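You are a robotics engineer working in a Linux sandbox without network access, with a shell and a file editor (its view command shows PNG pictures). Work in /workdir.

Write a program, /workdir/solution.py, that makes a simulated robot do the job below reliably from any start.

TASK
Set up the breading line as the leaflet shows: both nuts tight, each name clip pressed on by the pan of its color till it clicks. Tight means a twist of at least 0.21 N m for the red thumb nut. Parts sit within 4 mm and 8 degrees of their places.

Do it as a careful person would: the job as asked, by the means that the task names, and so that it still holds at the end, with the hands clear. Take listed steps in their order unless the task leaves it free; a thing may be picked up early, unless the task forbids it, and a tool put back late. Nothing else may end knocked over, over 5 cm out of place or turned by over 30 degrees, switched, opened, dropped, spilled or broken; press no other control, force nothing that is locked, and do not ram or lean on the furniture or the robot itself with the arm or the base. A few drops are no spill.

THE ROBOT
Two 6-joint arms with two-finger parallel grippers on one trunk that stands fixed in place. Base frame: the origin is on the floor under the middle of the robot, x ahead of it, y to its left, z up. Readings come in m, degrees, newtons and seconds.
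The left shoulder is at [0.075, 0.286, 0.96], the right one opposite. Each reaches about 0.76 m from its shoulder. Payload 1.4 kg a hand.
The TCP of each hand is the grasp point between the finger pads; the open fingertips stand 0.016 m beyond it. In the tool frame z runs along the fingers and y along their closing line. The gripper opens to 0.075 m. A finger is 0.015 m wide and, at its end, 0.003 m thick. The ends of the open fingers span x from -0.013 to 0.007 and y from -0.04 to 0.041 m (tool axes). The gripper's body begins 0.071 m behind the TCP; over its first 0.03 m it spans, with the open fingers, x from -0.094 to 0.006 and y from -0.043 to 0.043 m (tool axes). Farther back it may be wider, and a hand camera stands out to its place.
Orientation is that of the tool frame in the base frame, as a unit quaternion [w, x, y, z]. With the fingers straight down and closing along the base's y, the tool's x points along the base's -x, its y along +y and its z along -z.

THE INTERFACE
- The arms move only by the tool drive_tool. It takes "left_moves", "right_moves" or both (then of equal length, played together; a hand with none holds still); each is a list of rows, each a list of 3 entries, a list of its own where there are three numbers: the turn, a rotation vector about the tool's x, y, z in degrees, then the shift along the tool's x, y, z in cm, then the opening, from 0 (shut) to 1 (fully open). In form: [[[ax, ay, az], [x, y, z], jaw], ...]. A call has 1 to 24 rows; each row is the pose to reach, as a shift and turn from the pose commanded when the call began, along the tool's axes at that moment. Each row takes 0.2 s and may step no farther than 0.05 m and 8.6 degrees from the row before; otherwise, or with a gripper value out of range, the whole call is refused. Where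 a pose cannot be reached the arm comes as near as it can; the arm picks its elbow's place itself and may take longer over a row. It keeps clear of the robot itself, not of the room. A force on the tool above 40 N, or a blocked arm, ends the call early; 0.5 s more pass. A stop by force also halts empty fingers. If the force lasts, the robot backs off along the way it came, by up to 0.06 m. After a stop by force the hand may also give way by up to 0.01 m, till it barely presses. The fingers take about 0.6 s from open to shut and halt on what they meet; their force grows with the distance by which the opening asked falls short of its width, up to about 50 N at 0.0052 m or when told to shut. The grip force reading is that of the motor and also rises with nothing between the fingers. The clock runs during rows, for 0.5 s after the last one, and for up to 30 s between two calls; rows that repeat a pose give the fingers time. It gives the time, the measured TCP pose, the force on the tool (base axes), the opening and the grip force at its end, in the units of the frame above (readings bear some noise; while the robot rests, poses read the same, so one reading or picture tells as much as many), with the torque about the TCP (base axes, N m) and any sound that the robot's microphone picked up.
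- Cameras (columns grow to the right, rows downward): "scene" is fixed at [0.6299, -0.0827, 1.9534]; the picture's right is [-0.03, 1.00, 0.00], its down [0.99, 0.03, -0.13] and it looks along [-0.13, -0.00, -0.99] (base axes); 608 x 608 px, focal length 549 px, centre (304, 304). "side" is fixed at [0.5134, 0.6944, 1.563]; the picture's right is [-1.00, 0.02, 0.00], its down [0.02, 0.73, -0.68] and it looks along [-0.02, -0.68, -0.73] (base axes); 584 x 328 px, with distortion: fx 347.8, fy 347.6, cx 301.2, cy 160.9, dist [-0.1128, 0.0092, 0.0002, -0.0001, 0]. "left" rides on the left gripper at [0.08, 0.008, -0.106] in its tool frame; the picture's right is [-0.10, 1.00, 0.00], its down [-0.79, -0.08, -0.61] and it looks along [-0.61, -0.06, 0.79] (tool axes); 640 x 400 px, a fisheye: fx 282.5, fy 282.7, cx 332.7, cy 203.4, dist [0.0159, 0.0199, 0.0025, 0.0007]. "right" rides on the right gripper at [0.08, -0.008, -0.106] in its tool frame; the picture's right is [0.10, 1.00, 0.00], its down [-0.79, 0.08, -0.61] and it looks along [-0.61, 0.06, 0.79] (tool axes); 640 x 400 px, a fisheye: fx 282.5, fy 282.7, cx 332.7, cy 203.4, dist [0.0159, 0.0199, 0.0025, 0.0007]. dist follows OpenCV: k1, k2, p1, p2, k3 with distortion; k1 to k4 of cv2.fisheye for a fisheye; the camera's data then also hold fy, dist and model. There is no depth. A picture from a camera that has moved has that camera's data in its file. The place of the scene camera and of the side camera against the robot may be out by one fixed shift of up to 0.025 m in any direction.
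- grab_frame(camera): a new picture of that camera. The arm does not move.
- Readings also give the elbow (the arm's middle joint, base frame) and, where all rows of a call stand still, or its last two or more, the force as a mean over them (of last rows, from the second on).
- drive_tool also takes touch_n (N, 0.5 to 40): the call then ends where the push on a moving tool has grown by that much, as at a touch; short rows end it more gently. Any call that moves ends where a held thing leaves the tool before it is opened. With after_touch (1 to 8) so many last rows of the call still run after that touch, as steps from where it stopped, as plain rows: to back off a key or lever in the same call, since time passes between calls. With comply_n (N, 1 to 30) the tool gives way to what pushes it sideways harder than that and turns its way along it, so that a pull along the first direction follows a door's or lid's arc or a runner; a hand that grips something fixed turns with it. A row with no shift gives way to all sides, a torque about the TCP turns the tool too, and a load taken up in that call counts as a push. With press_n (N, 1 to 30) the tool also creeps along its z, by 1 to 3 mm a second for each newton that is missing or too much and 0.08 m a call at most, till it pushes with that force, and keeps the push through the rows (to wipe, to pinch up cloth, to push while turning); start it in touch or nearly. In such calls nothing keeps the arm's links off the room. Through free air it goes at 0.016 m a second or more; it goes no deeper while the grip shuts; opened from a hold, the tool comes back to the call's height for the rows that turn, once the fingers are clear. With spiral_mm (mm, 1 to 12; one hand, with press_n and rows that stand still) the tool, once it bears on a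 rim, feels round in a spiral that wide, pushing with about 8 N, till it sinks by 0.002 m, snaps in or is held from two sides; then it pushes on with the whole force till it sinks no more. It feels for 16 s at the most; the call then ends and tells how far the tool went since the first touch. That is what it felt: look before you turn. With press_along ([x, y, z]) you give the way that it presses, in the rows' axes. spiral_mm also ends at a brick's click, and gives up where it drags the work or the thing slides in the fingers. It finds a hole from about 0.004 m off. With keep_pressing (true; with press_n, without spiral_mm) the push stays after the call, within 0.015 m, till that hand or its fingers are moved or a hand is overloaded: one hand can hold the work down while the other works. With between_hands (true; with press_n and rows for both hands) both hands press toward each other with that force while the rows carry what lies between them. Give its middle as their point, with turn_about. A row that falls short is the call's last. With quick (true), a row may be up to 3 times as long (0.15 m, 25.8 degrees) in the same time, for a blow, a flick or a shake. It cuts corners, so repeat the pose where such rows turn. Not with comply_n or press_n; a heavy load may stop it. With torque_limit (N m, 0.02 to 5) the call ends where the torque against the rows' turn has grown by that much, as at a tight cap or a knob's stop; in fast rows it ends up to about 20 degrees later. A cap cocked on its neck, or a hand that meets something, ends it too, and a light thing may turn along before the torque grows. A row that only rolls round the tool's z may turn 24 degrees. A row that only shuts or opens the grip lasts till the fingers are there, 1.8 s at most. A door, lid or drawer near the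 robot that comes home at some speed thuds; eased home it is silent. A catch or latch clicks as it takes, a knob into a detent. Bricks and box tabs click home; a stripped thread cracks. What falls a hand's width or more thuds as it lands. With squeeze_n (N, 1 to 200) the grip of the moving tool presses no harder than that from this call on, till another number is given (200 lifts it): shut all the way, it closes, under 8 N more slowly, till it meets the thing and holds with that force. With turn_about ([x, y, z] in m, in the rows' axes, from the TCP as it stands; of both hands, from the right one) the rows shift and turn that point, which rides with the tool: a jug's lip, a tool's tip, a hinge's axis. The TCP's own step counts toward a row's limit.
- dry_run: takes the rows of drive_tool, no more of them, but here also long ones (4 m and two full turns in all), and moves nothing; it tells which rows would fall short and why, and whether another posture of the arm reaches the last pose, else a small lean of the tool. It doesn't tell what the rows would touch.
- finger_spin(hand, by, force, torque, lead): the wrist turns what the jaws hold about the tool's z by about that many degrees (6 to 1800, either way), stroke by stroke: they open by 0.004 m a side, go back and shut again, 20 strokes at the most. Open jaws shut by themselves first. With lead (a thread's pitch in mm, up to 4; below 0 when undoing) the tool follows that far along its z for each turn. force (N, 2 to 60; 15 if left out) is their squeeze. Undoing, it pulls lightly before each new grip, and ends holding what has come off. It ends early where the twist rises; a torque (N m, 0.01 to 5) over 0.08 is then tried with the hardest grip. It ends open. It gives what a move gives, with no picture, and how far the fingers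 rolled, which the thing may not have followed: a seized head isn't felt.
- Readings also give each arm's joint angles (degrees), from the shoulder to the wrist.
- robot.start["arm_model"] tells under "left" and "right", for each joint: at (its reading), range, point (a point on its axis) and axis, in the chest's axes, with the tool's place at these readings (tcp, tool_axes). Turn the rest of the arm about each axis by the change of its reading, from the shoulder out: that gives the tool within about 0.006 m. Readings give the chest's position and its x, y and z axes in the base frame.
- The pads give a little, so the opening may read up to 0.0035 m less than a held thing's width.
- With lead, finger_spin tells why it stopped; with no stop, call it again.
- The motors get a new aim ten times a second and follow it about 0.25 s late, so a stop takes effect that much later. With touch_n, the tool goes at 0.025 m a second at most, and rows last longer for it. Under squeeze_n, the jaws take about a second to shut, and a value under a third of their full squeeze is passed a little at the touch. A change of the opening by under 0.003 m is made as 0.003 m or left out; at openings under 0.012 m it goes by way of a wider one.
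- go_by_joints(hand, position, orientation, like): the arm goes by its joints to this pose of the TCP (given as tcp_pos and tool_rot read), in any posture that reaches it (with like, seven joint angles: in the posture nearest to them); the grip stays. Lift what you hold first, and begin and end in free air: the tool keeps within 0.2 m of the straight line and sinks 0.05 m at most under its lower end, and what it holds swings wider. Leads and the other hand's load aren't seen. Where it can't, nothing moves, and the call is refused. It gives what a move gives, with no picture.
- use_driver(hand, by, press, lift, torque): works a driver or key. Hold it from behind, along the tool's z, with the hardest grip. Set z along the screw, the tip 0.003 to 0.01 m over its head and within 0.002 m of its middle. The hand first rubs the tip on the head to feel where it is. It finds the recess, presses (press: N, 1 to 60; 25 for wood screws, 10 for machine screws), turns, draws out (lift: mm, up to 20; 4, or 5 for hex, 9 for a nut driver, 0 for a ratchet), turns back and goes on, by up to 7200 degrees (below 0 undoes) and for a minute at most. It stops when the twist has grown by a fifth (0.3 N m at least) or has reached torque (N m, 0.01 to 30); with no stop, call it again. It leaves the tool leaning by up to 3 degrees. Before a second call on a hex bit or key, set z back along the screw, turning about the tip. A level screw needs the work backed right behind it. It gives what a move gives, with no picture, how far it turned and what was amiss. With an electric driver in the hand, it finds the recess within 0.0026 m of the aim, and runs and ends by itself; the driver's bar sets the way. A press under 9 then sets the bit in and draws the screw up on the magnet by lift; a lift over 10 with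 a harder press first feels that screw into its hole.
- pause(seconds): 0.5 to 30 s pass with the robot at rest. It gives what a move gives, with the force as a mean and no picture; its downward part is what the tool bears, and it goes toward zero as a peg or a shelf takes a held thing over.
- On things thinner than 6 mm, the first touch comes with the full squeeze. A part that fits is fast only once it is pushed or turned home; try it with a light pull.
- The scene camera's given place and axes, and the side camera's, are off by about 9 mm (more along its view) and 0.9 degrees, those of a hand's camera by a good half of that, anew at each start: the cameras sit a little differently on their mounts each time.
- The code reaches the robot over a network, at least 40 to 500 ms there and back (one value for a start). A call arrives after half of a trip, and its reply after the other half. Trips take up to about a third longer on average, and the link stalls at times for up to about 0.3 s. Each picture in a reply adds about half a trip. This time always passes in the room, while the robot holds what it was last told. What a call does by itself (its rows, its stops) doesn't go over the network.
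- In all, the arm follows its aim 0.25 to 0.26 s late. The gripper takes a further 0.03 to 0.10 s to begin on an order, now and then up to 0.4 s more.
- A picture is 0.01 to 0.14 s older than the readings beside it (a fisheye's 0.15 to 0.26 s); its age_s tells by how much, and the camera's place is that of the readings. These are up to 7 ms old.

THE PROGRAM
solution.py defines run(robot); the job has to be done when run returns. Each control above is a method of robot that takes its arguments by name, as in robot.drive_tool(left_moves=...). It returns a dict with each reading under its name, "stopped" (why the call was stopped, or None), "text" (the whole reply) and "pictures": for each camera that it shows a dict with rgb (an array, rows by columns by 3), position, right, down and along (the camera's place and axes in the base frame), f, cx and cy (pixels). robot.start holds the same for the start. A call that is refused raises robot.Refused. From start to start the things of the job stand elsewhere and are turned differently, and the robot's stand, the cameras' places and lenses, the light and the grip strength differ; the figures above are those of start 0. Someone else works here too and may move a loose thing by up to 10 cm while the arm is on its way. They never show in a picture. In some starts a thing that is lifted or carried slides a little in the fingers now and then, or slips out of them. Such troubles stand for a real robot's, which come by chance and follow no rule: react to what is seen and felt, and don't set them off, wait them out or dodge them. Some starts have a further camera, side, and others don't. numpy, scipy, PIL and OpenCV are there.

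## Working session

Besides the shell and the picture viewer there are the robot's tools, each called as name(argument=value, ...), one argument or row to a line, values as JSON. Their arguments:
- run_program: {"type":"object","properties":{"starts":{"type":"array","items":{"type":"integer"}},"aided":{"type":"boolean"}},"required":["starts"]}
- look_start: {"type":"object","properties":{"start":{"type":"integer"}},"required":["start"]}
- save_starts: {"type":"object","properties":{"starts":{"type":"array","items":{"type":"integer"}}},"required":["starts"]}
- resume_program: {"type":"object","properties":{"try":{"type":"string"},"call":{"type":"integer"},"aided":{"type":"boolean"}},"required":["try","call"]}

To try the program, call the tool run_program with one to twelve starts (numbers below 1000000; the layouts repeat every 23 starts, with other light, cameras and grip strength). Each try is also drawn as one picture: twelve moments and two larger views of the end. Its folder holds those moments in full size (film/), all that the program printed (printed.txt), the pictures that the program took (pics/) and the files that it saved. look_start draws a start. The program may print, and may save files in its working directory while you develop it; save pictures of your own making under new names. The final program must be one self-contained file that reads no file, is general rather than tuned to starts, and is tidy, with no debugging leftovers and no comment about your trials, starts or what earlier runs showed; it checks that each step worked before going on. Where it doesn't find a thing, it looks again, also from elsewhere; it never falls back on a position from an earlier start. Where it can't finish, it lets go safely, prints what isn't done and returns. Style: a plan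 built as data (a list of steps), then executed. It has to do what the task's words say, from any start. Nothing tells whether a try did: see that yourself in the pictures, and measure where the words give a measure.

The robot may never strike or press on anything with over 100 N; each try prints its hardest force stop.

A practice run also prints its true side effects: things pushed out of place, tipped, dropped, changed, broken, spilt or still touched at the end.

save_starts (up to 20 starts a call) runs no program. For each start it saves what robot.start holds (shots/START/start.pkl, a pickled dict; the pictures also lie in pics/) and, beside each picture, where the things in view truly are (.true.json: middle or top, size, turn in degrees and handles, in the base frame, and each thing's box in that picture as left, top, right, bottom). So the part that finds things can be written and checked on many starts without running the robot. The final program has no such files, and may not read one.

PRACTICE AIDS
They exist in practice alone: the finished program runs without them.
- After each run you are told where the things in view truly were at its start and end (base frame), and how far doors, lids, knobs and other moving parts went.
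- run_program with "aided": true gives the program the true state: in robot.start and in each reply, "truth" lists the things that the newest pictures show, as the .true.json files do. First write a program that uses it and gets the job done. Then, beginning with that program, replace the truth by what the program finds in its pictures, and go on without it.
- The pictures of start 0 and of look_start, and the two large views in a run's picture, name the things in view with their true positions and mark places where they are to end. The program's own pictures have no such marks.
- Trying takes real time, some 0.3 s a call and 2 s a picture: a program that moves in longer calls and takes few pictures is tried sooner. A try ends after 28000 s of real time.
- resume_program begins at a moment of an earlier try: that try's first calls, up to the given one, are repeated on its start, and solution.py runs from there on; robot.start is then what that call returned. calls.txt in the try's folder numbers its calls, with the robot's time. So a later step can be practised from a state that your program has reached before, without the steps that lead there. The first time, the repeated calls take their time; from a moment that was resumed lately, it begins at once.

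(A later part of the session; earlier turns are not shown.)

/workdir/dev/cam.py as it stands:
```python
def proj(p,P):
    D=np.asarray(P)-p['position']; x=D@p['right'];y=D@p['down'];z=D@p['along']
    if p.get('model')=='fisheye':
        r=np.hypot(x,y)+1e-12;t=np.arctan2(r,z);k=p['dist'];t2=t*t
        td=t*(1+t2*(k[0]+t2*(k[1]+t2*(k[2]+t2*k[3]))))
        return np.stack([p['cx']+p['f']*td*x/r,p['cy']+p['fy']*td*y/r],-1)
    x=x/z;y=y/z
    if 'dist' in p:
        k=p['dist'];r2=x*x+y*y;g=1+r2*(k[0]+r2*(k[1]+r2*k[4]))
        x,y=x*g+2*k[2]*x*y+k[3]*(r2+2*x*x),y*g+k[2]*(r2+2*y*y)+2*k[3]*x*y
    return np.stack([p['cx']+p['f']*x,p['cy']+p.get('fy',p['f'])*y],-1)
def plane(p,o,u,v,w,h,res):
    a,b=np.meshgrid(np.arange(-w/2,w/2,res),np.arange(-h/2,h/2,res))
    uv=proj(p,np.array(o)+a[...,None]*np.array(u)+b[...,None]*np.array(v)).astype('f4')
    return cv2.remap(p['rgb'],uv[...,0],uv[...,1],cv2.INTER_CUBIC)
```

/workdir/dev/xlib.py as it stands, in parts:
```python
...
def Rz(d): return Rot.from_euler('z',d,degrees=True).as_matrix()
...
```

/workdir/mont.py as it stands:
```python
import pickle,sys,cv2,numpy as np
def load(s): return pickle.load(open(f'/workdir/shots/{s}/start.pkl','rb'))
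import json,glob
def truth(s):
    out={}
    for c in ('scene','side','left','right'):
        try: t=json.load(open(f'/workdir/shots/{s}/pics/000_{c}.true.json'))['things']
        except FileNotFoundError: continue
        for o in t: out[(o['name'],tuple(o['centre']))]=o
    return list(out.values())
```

View /workdir/v/a.png

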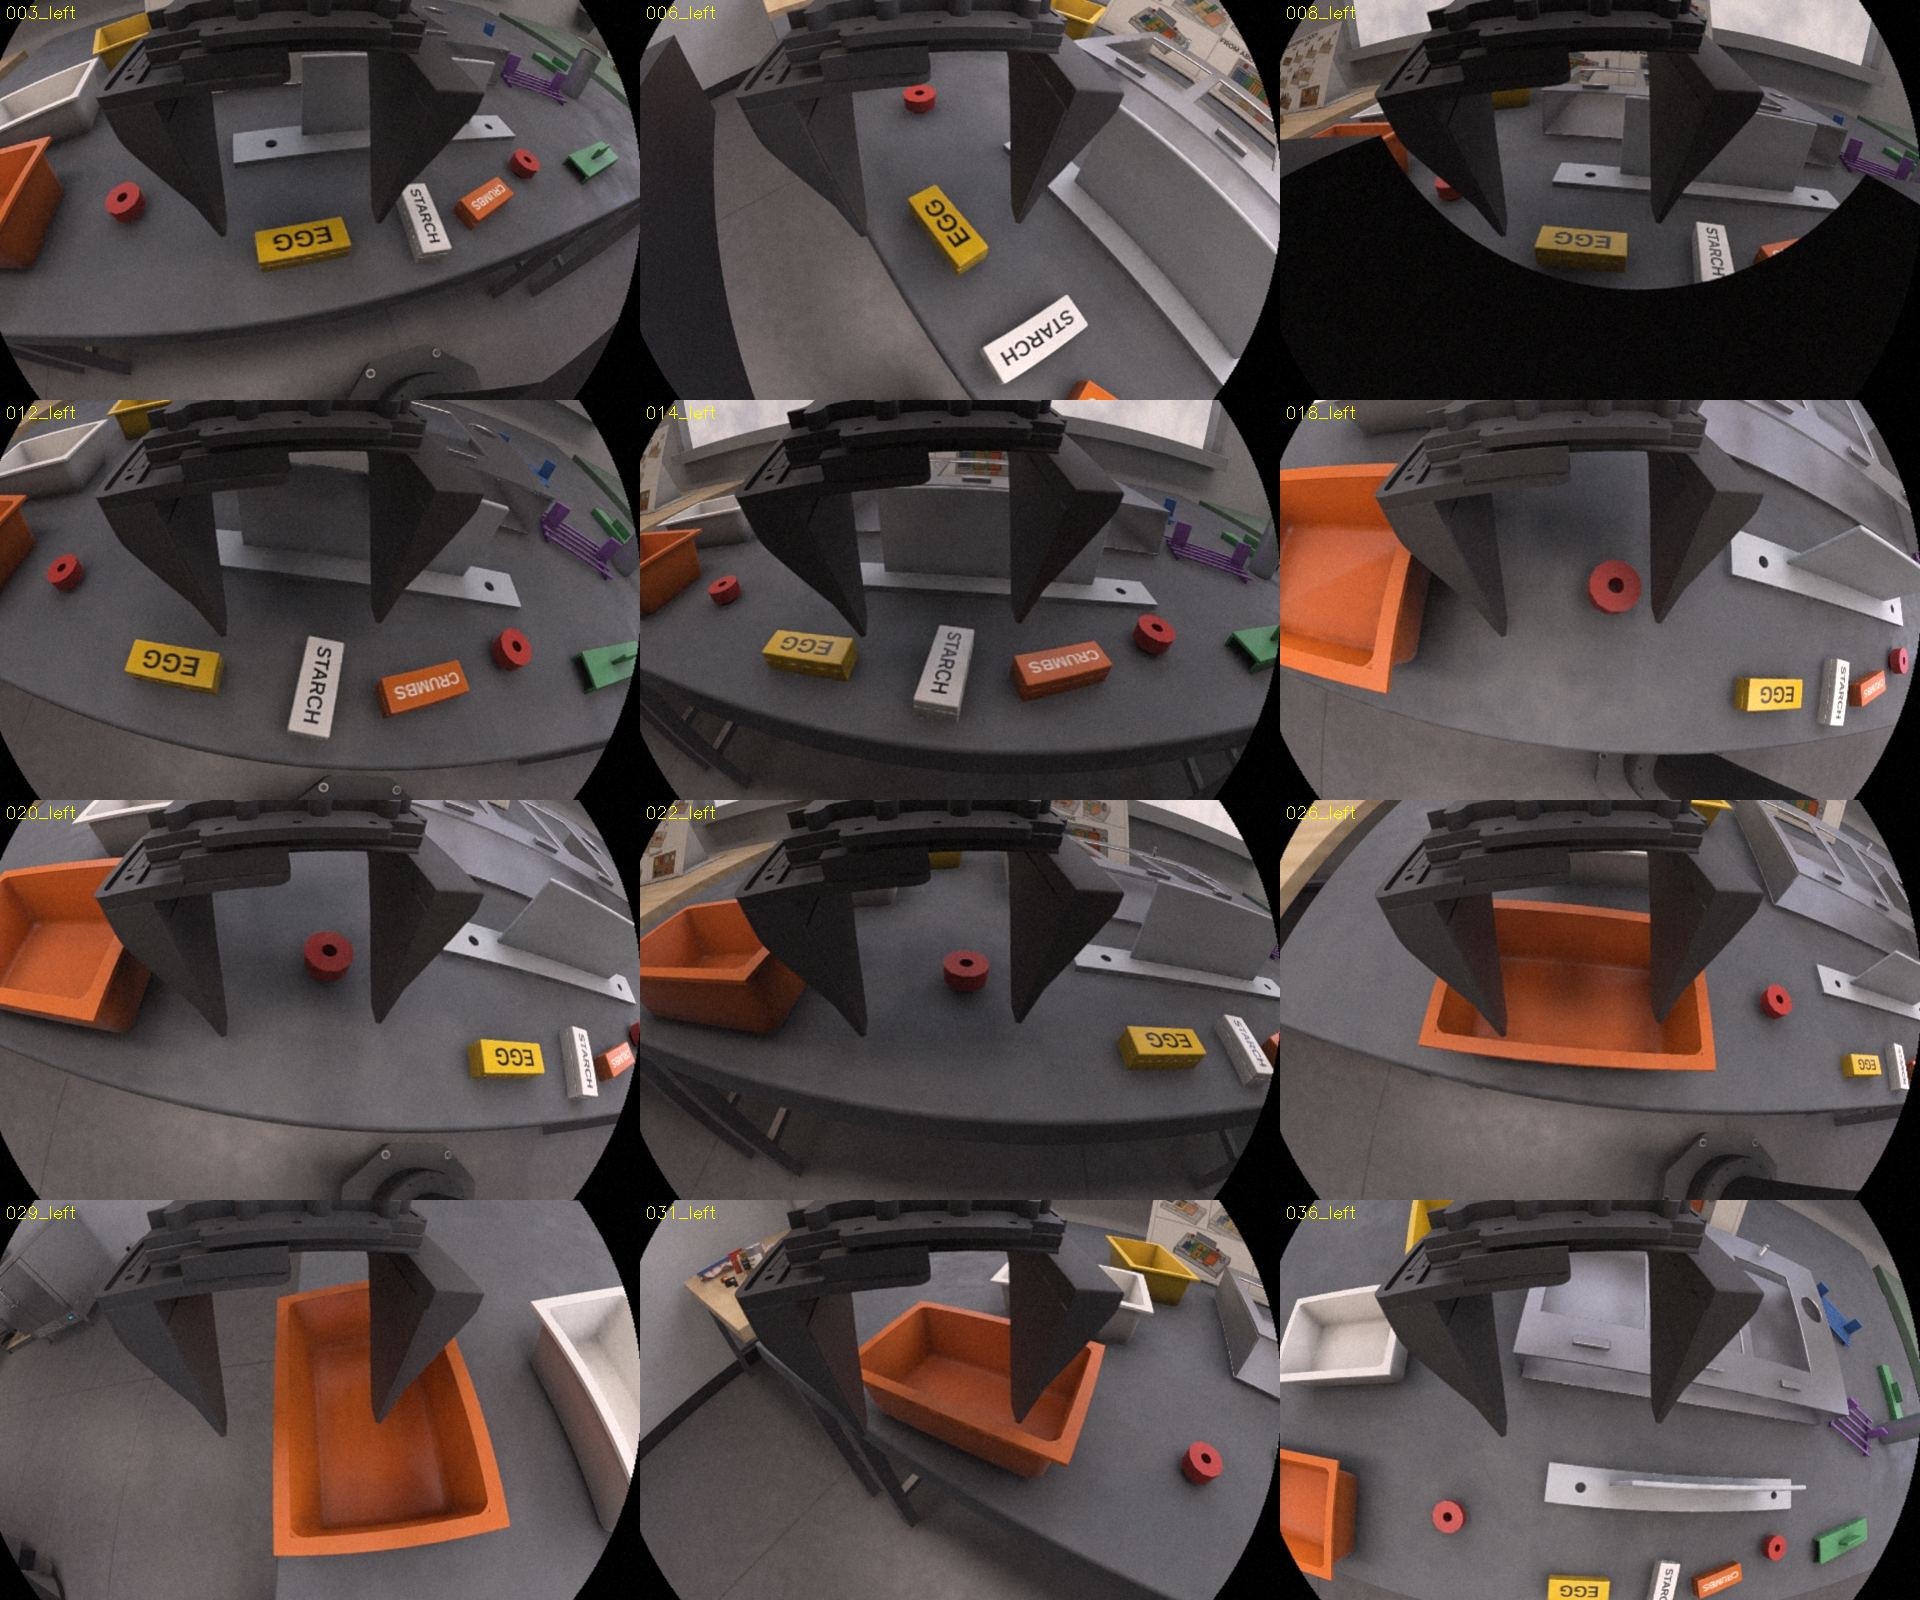

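View /workdir/v/b.png

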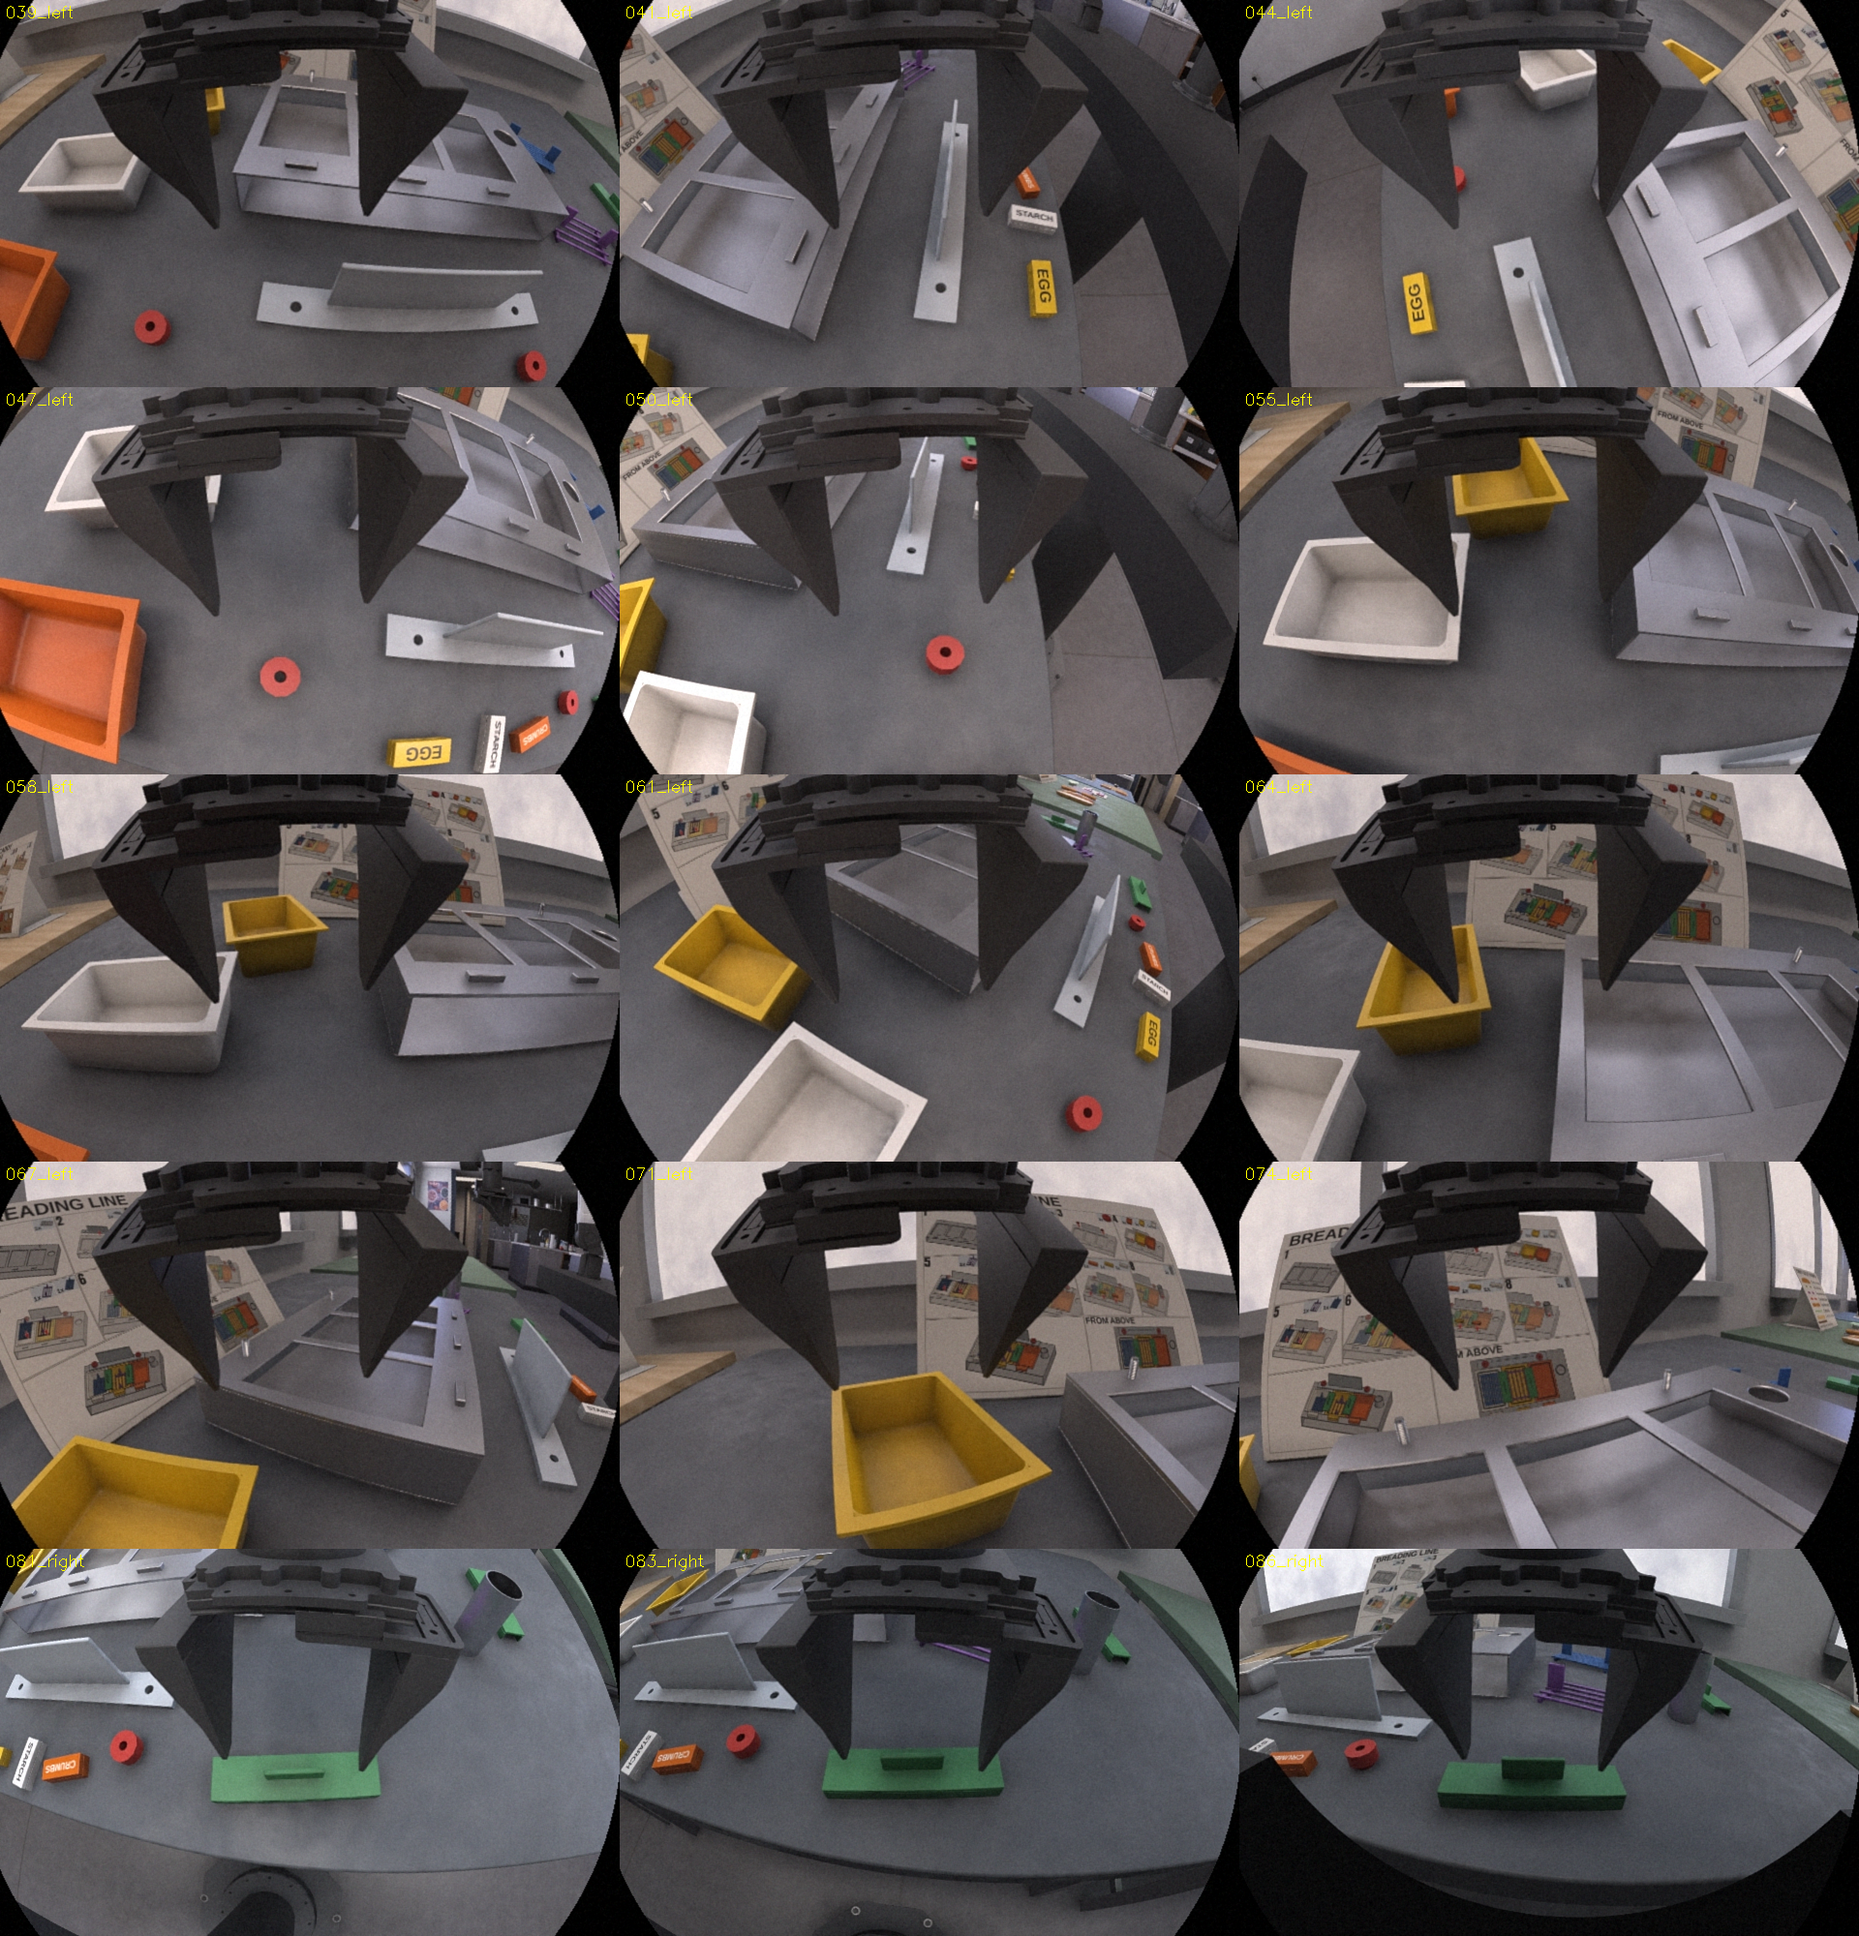

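View /workdir/v/c.png

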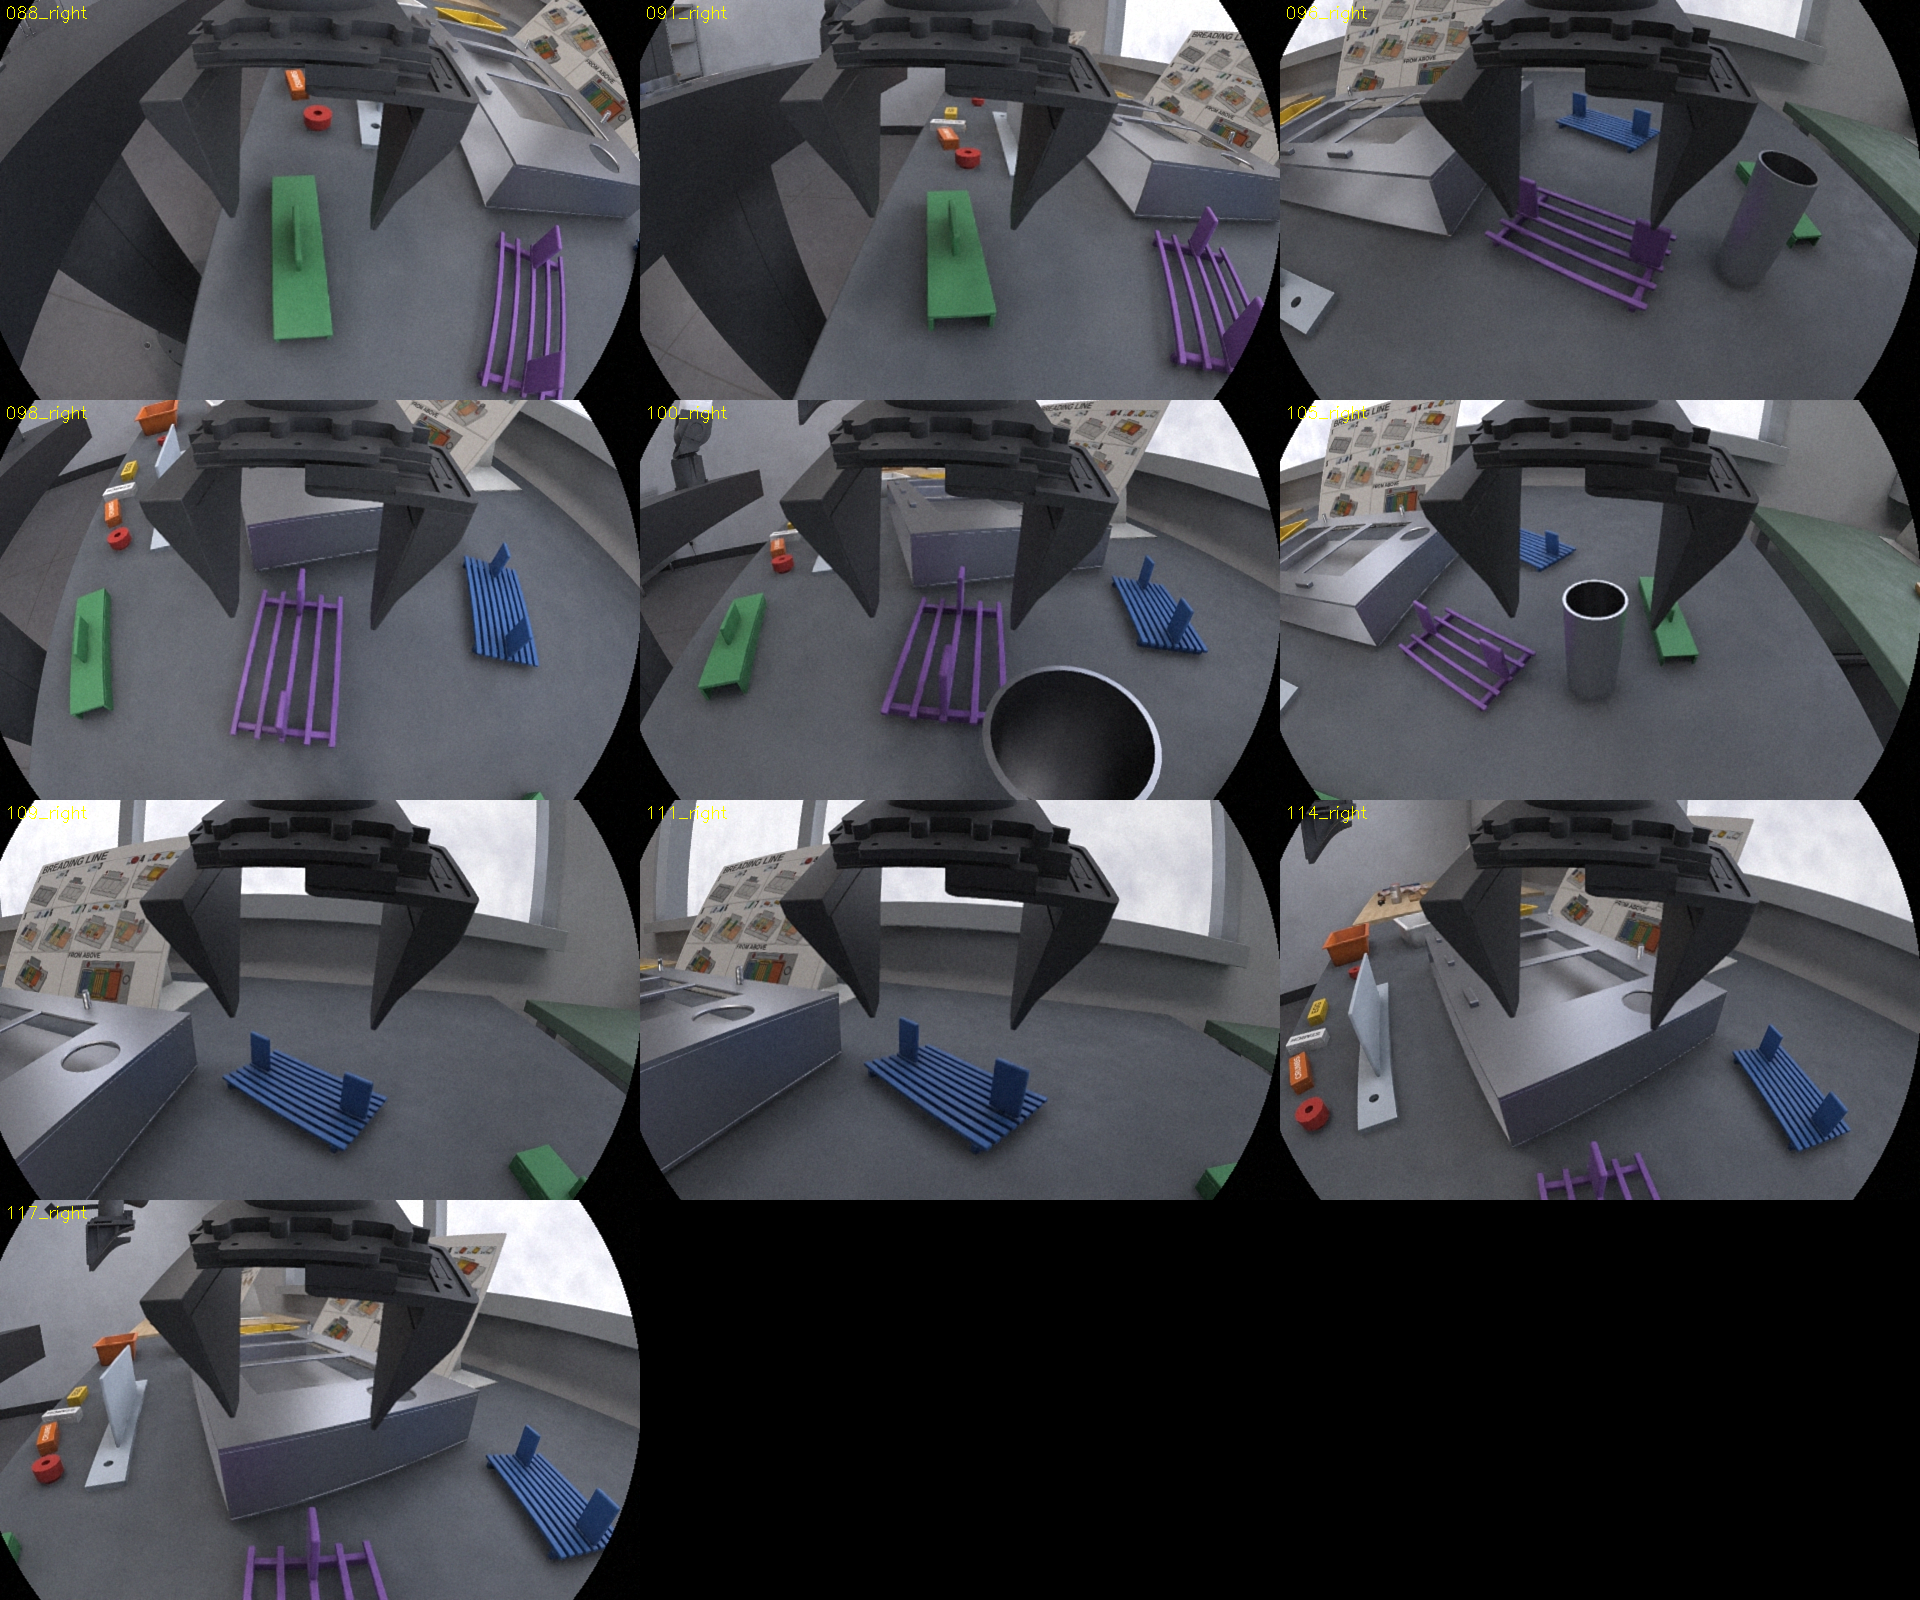

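```bash
cd /workdir; cat > t.py <<'E'
exec(open('dev/xlib.py').read()); exec(open('dev/cam.py').read())
from mont import *
def avg(name,z,w,h,res):
    L=[]
    for s in range(40):
        p=load(s)['pictures']['scene']
        for t in truth(s):
            if t['name']!=name: continue
            R=Rz(t['yaw']); c=np.array(t['centre'][:2]+[z])
            im=plane(p,c,R[:,0],-R[:,1],w,h,res).astype('f4'); L.append(im)
    def g(im):
        a=cv2.GaussianBlur(im.mean(-1),(0,0),2); return cv2.magnitude(cv2.Sobel(a,5,1,0),cv2.Sobel(a,5,0,1))**0.5
    ref=L[9]
    out=[]
    for it in range(2):
        out=[]
        for im in L:
            m=int(0.035/res); r=cv2.matchTemplate(cv2.GaussianBlur(g(im),(0,0),3),cv2.GaussianBlur(g(ref),(0,0),3)[m:-m,m:-m],cv2.TM_CCOEFF_NORMED)
            _,_,_,l=cv2.minMaxLoc(r); W=np.array([[1,0,l[0]-m],[0,1,l[1]-m]],'f4')
            try: cc,W=cv2.findTransformECC(g(ref),g(im),W,cv2.MOTION_AFFINE,(3,40,1e-5),None,5)
            except Exception: continue
            out.append((cc,cv2.warpAffine(im,W,im.shape[1::-1],flags=cv2.WARP_INVERSE_MAP+cv2.INTER_CUBIC)))
        out.sort(key=lambda o:-o[0]); ref=np.mean([o[1] for o in out[:18]],0)
    return ref
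r=avg('breading frame',0.796,0.48,0.33,0.0004)
r=r+1.5*(r-cv2.GaussianBlur(r,(0,0),4))
cv2.imwrite('v/a.png',np.clip(r,0,255).astype('u1')[...,::-1])
E
python3 t.py
```

```text
(no output)
```

View /workdir/v/a.png

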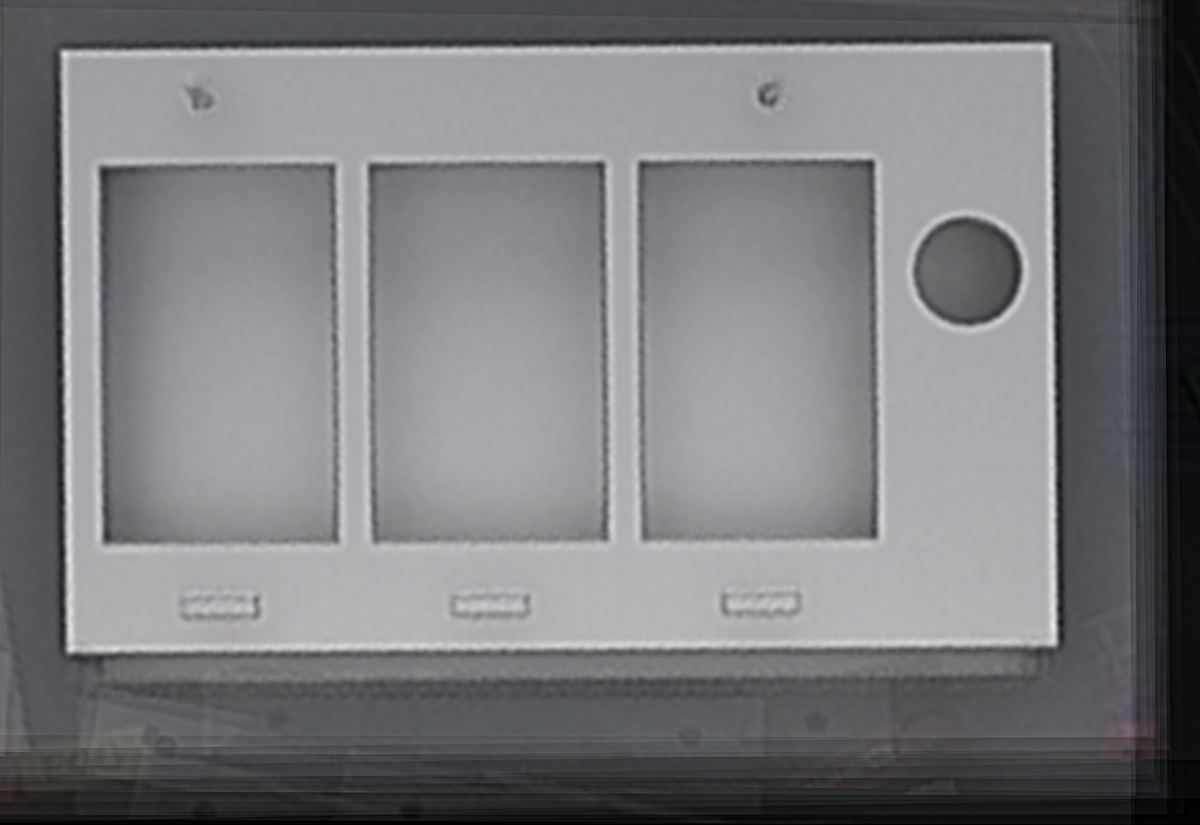

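```bash
cd /workdir; mkdir -p src; cat > src/a_geo.py <<'E'
"""Sets up the breading line as its leaflet shows, with two soft arms and their cameras."""
import itertools

import cv2
import numpy as np
from scipy.spatial.transform import Rotation

MM = 0.001
DEG = np.pi / 180
TABLE = 0.74
EX, EY, EZ = np.eye(3)


# ---------------------------------------------------------------- geometry

def turn(vector):
    """The rotation matrix of a rotation vector in radians."""
    return cv2.Rodrigues(np.asarray(vector, float))[0]


def turn_vector(matrix):
    return Rotation.from_matrix(matrix).as_rotvec()


def rot_x(degrees):
    return turn(EX * degrees * DEG)


def rot_y(degrees):
    return turn(EY * degrees * DEG)


def rot_z(degrees):
    return turn(EZ * degrees * DEG)


def pose(position=(0, 0, 0), rotation=np.eye(3)):
    matrix = np.eye(4)
    matrix[:3, :3], matrix[:3, 3] = rotation, position
    return matrix


def flat_pose(x, y, yaw, z=TABLE):
    return pose((x, y, z), rot_z(yaw))


def inverse(matrix):
    return pose(-matrix[:3, :3].T @ matrix[:3, 3], matrix[:3, :3].T)


def apply(matrix, points):
    return np.asarray(points, float) @ matrix[:3, :3].T + matrix[:3, 3]


def nudge(matrix, step):
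    """The pose shifted by step[:3] and turned about its own origin by step[3:], in outer axes."""
    return pose(matrix[:3, 3] + step[:3], turn(step[3:]) @ matrix[:3, :3])


def raised(matrix, height):
    return pose(matrix[:3, 3] + EZ * height, matrix[:3, :3])


def gap(target, start):
    """The step that nudges start onto target."""
    return np.r_[target[:3, 3] - start[:3, 3], turn_vector(target[:3, :3] @ start[:3, :3].T)]


def yaw_of(matrix):
    return np.arctan2(matrix[1, 0], matrix[0, 0]) / DEG


def tilt_of(matrix):
    return np.arccos(np.clip(matrix[2, 2], -1, 1)) / DEG


def wrap(degrees, period=360):
    return (degrees + period / 2) % period - period / 2


def length(vector):
    return np.linalg.norm(vector, axis=-1)


def unit(vector):
    return vector / (length(vector)[..., None] + 1e-12)


E
cat > src/b_shapes.py <<'E'
# ---------------------------------------------------------------- shapes of the parts

def ring(x, y, z, radius, count=32):
    angle = np.linspace(0, 2 * np.pi, count + 1)
    return np.c_[x + radius * np.cos(angle), y + radius * np.sin(angle), np.full(count + 1, z)]


def rounded(half_x, half_y, z, radius):
    """The four straight sides of a rectangle with rounded corners."""
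    sides = [[(s * half_x, radius - half_y, z), (s * half_x, half_y - radius, z)] for s in (-1, 1)]
    return sides + [[(radius - half_x, s * half_y, z), (half_x - radius, s * half_y, z)] for s in (-1, 1)]


class Shape:
    """A rigid thing, given in mm: boxes (x0, x1, y0, y1, z0, z1) whose edges show, upright posts
    (x, y, radius, z0, z1), further lines, and blocks that only hide what lies behind them."""

    def __init__(self, boxes=(), posts=(), lines=(), blocks=(), spacing=2.0):
        self.posts = np.reshape(posts, (-1, 5)) * MM
        solids = np.reshape(list(boxes) + list(blocks), (-1, 3, 2)) * MM
        self.low, self.high = solids[:, :, 0], solids[:, :, 1]
        self.spacing = spacing * MM
        edges = [self._box_edges(box) for box in solids[:len(boxes)]]
        rims = [ring(x, y, z, radius) for x, y, radius, *ends in posts for z in ends]
        for line in list(lines) + rims:
            line = np.array(line) * MM
            edges += [self._samples(a, b) for a, b in zip(line, line[1:])]
        self.points = np.vstack([points for points, _ in edges])
        self.steps = np.vstack([steps for _, steps in edges])
        self.bounds = np.array([self.points.min(0), self.points.max(0)])

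    def _samples(self, start, end):
        count = max(1, round(float(length(end - start)) / self.spacing))
        step = (end - start) / count
        return start + np.outer(np.arange(count) + 0.5, step), np.tile(step, (count, 1))

    def _box_edges(self, box):
        """Samples of a box's edges, without those that lie flush with or inside other boxes."""
        points, steps = [], []
        for axis, side_a, side_b in itertools.product(range(3), (0, 1), (0, 1)):
            a, b = (axis + 1) % 3, (axis + 2) % 3
            ends = np.zeros((2, 3))
            ends[:, axis], ends[:, a], ends[:, b] = box[axis], box[a, side_a], box[b, side_b]
            along, step = self._samples(*ends)
            filled = sum(self.distance(along + 1e-4 * (i * np.eye(3)[a] + j * np.eye(3)[b])) < 0
                         for i in (-1, 1) for j in (-1, 1))
            points.append(along[filled == 1])
            steps.append(step[filled == 1])
        return np.vstack(points), np.vstack(steps)

    def distance(self, points):
        """The distance of points from the solid, below zero inside it."""
        points = points[:, None]
        beyond = np.maximum(self.low - points, points - self.high)
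        x, y, radius, bottom, top = self.posts.T
        radial = np.hypot(points[..., 0] - x, points[..., 1] - y) - radius
        axial = np.maximum(bottom - points[..., 2], points[..., 2] - top)
        parts = [length(np.maximum(b, 0)) + np.minimum(b.max(-1), 0)
                 for b in (beyond, np.stack([radial, axial], -1))]
        return np.hstack(parts).min(1)

    def edges(self, eye):
        """Edge samples and their steps, with the outlines of the posts as seen from eye."""
        points, steps = [self.points], [self.steps]
        for x, y, radius, bottom, top in self.posts:
            toward = eye[:2] - (x, y)
            spread = np.arccos(min(1.0, radius / length(toward)))
            for angle in np.arctan2(toward[1], toward[0]) + np.array([-spread, spread]):
                foot = np.array([x + radius * np.cos(angle), y + radius * np.sin(angle), bottom])
                along, step = self._samples(foot, foot + EZ * (top - bottom))
                points.append(along)
                steps.append(step)
        return np.vstack(points), np.vstack(steps)

    def hides(self, eye, points, margin=-0.2 * MM):
        """Whether the solid, grown by margin, lies between eye and each of the points."""
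        rays = points - eye
        rays[np.abs(rays) < 1e-9] = 1e-9
        hidden = np.zeros(len(points), bool)
        near = np.flatnonzero(crosses(eye, rays, self.bounds[:1] - 0.01, self.bounds[1:] + 0.01)[:, 0])
        rays = rays[near]
        hit = crosses(eye, rays, self.low - margin, self.high + margin).any(1)
        for x, y, radius, bottom, top in self.posts:
            spans = np.clip((np.array([[bottom - margin], [top + margin]]) - eye[2]) / rays[:, 2], 0, 1)
            first, last = spans.min(0), spans.max(0)
            offset = eye[:2] - (x, y)
            closest = np.clip(-(rays[:, :2] @ offset) / (rays[:, :2] ** 2).sum(1), first, last)
            hit |= (last > first) & (length(offset + closest[:, None] * rays[:, :2]) < radius + margin)
        hidden[near] = hit
        return hidden


def crosses(eye, rays, low, high):
    """For each ray from eye and each box, whether the ray enters the box before its own end."""
    a, b = (low - eye) / rays[:, None], (high - eye) / rays[:, None]
    return np.maximum(np.minimum(a, b).max(-1), 0) < np.minimum(np.maximum(a, b).min(-1), 1)


E
cat > dev/models.py <<'E'
PAR=dict(
 frame=dict(x0=-165,x1=220,y0=-115,y1=118,deck=56,dt=3,ft=2,wt=2,wx=46,wy=73.5,pitch=105,sx=110,sy=99.5,sr=4,st=76,ry=-98.5,rl=15,rw=4,rh=6,hx=186.5,hy=30,hr=21),
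 pan=dict(ox=50.5,oy=78,top=50,rt=2,ix=42.5,iy=70,bx=41,by=68),
 guard=dict(l=140,w=17.5,t=4,wl=80,wt=2,top=75,hx=110,hr=4.7,wy=0),
 nut=dict(r=14,h=16,hr=4),
 clip=dict(l=26,w=10,h=14),
 bridge=dict(w=16.5,l=60,top=12,t=2.5,leg=2,lx=16.5,fl=20,ft=2,h=30),
 cup=dict(r=19.5,ri=17.5,h=85),
 drain=dict(w=33.5,l=60,bw=2,z0=8,z1=12,cy=52,cw=2,cx=33.5,c0=4,ty0=38,ty1=58,tw=2,h=42),
 sift=dict(w=33.5,l=60,bw=2.5,z0=8,z1=12,cy=52,cw=2,cx=33.5,c0=4,ty0=38,ty1=58,tw=2,h=42),
)
class NS:
    def __init__(s,d): s.__dict__.update(d)
def build(kind,par=None):
    p=NS(par or PAR[kind])
    if kind=='frame':
        z=(p.deck-p.dt,p.deck)
        xs=[p.x0]+[c+s*p.wx for c in(-p.pitch,0,p.pitch) for s in(-1,1)]+[p.x1]
        b=[(p.x0,p.x1,p.y0,-p.wy,*z),(p.x0,p.x1,p.wy,p.y1,*z)]+[(xs[i],xs[i+1],-p.wy-1,p.wy+1,*z) for i in range(0,8,2)]
        b+=[(p.x0,p.x1,p.y0,p.y1,0,p.ft),(p.x0,p.x0+p.wt,p.y0,p.y1,1,p.deck-1),(p.x1-p.wt,p.x1,p.y0,p.y1,1,p.deck-1)]
        b+=[(c-p.rl,c+p.rl,p.ry-p.rw,p.ry+p.rw,p.deck-1,p.deck+p.rh) for c in(-p.pitch,0,p.pitch)]
        return Shape(b,[(s*p.sx,p.sy,p.sr,p.deck,p.st) for s in(-1,1)],[ring(p.hx,p.hy,p.deck,p.hr)],spacing=4)
    if kind=='pan':
        o=[[(-p.ox,-p.oy,z),(p.ox,-p.oy,z),(p.ox,p.oy,z),(-p.ox,p.oy,z),(-p.ox,-p.oy,z)] for z in(p.top,p.top-p.rt)]
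        z=(p.top-p.rt,p.top)
        bl=[(-p.ox,-p.ix,-p.oy,p.oy,*z),(p.ix,p.ox,-p.oy,p.oy,*z),(-p.ox,p.ox,-p.oy,-p.iy,*z),(-p.ox,p.ox,p.iy,p.oy,*z),(-p.bx,p.bx,-p.by,p.by,0,p.top-3)]
        return Shape([],[],o+rounded(p.ix,p.iy,p.top,8)+rounded(p.bx,p.by,0,8),bl,spacing=3)
    if kind=='guard':
        return Shape([(-p.l,p.l,-p.w,p.w,0,p.t),(-p.wl,p.wl,p.wy-p.wt,p.wy+p.wt,1,p.top)],[],[ring(s*p.hx,0,p.t,p.hr,12) for s in(-1,1)],spacing=3)
    if kind=='nut': return Shape([],[(0,0,p.r,0,p.h)],[ring(0,0,p.h,p.hr,12)])
    if kind=='clip': return Shape([(-p.l,p.l,-p.w,p.w,0,p.h)])
    if kind=='cup': return Shape([],[(0,0,p.r,0,p.h)],[ring(0,0,p.h,p.ri)],spacing=3)
    if kind=='bridge':
        return Shape([(-p.w,p.w,-p.l,p.l,p.top-p.t,p.top),(-p.lx,p.leg-p.lx,-p.l,p.l,0,p.top-1),(p.lx-p.leg,p.lx,-p.l,p.l,0,p.top-1),(-p.ft,p.ft,-p.fl,p.fl,p.top-1,p.h)])
    if kind in('drain','sift'):
        n=5 if kind=='drain' else 8
        b=[(x-p.bw,x+p.bw,-p.l,p.l,p.z0,p.z1) for x in np.linspace(p.bw-p.w,p.w-p.bw,n)]
        for s in(-1,1):
            b+=[(-p.cx,p.cx,s*p.cy-p.cw,s*p.cy+p.cw,p.c0,p.z0),(-p.tw,p.tw,*sorted((s*p.ty0,s*p.ty1)),p.z0,p.h)]
        return Shape(b,spacing=3)
KIND={'breading frame':'frame','white breading pan':'pan','yellow breading pan':'pan','orange breading pan':'pan','sifting grid':'sift','draining grid':'drain','drip bridge':'bridge','fork cup':'cup','splash guard':'guard','starch name clip':'clip','egg name clip':'clip','crumbs name clip':'clip','red thumb nut':'nut'}
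def true_pose(t):
    T=flat_pose(t['centre'][0],t['centre'][1],t['yaw'],t['foot_top_z'][0])
    return T@pose((-0.0275,-0.0015,0)) if t['name']=='breading frame' else T
E
cat > crop.py <<'E'
import sys,cv2,numpy as np
# crop.py out scale file:x0,y0,x1,y1 ...   (coordinates in the 180-degree turned picture)
ims=[];sc=float(sys.argv[2])
for a in sys.argv[3:]:
    f,b=a.split(':');x0,y0,x1,y1=map(int,b.split(','))
    im=cv2.imread(f)[::-1,::-1][y0:y1,x0:x1].astype('f4');im=255*(im/im.max())**0.7
    ims.append(cv2.resize(im.astype('u1'),None,fx=sc,fy=sc,interpolation=cv2.INTER_CUBIC))
rows=[];cur=[]
for i in ims:
    if sum(c.shape[1] for c in cur)+i.shape[1]>1800: rows.append(cur);cur=[]
    cur.append(i)
rows.append(cur)
def pad(i,h,w): return cv2.copyMakeBorder(i,0,h-i.shape[0],0,w-i.shape[1],0)
rows=[np.hstack([pad(i,max(j.shape[0] for j in r),i.shape[1]) for i in r]) for r in rows]
cv2.imwrite(sys.argv[1],np.vstack([pad(r,r.shape[0],max(j.shape[1] for j in rows)) for r in rows]))
E
P=runs/006_start21/pics; python3 crop.py v/a.png 4 $P/096_right.png:195,160,405,320 $P/111_right.png:215,210,420,360 $P/091_right.png:275,180,370,340 $P/014_left.png:260,210,550,330 $P/100_right.png:235,160,380,330 $P/071_left.png:200,190,450,400
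```

```text
(no output)
```

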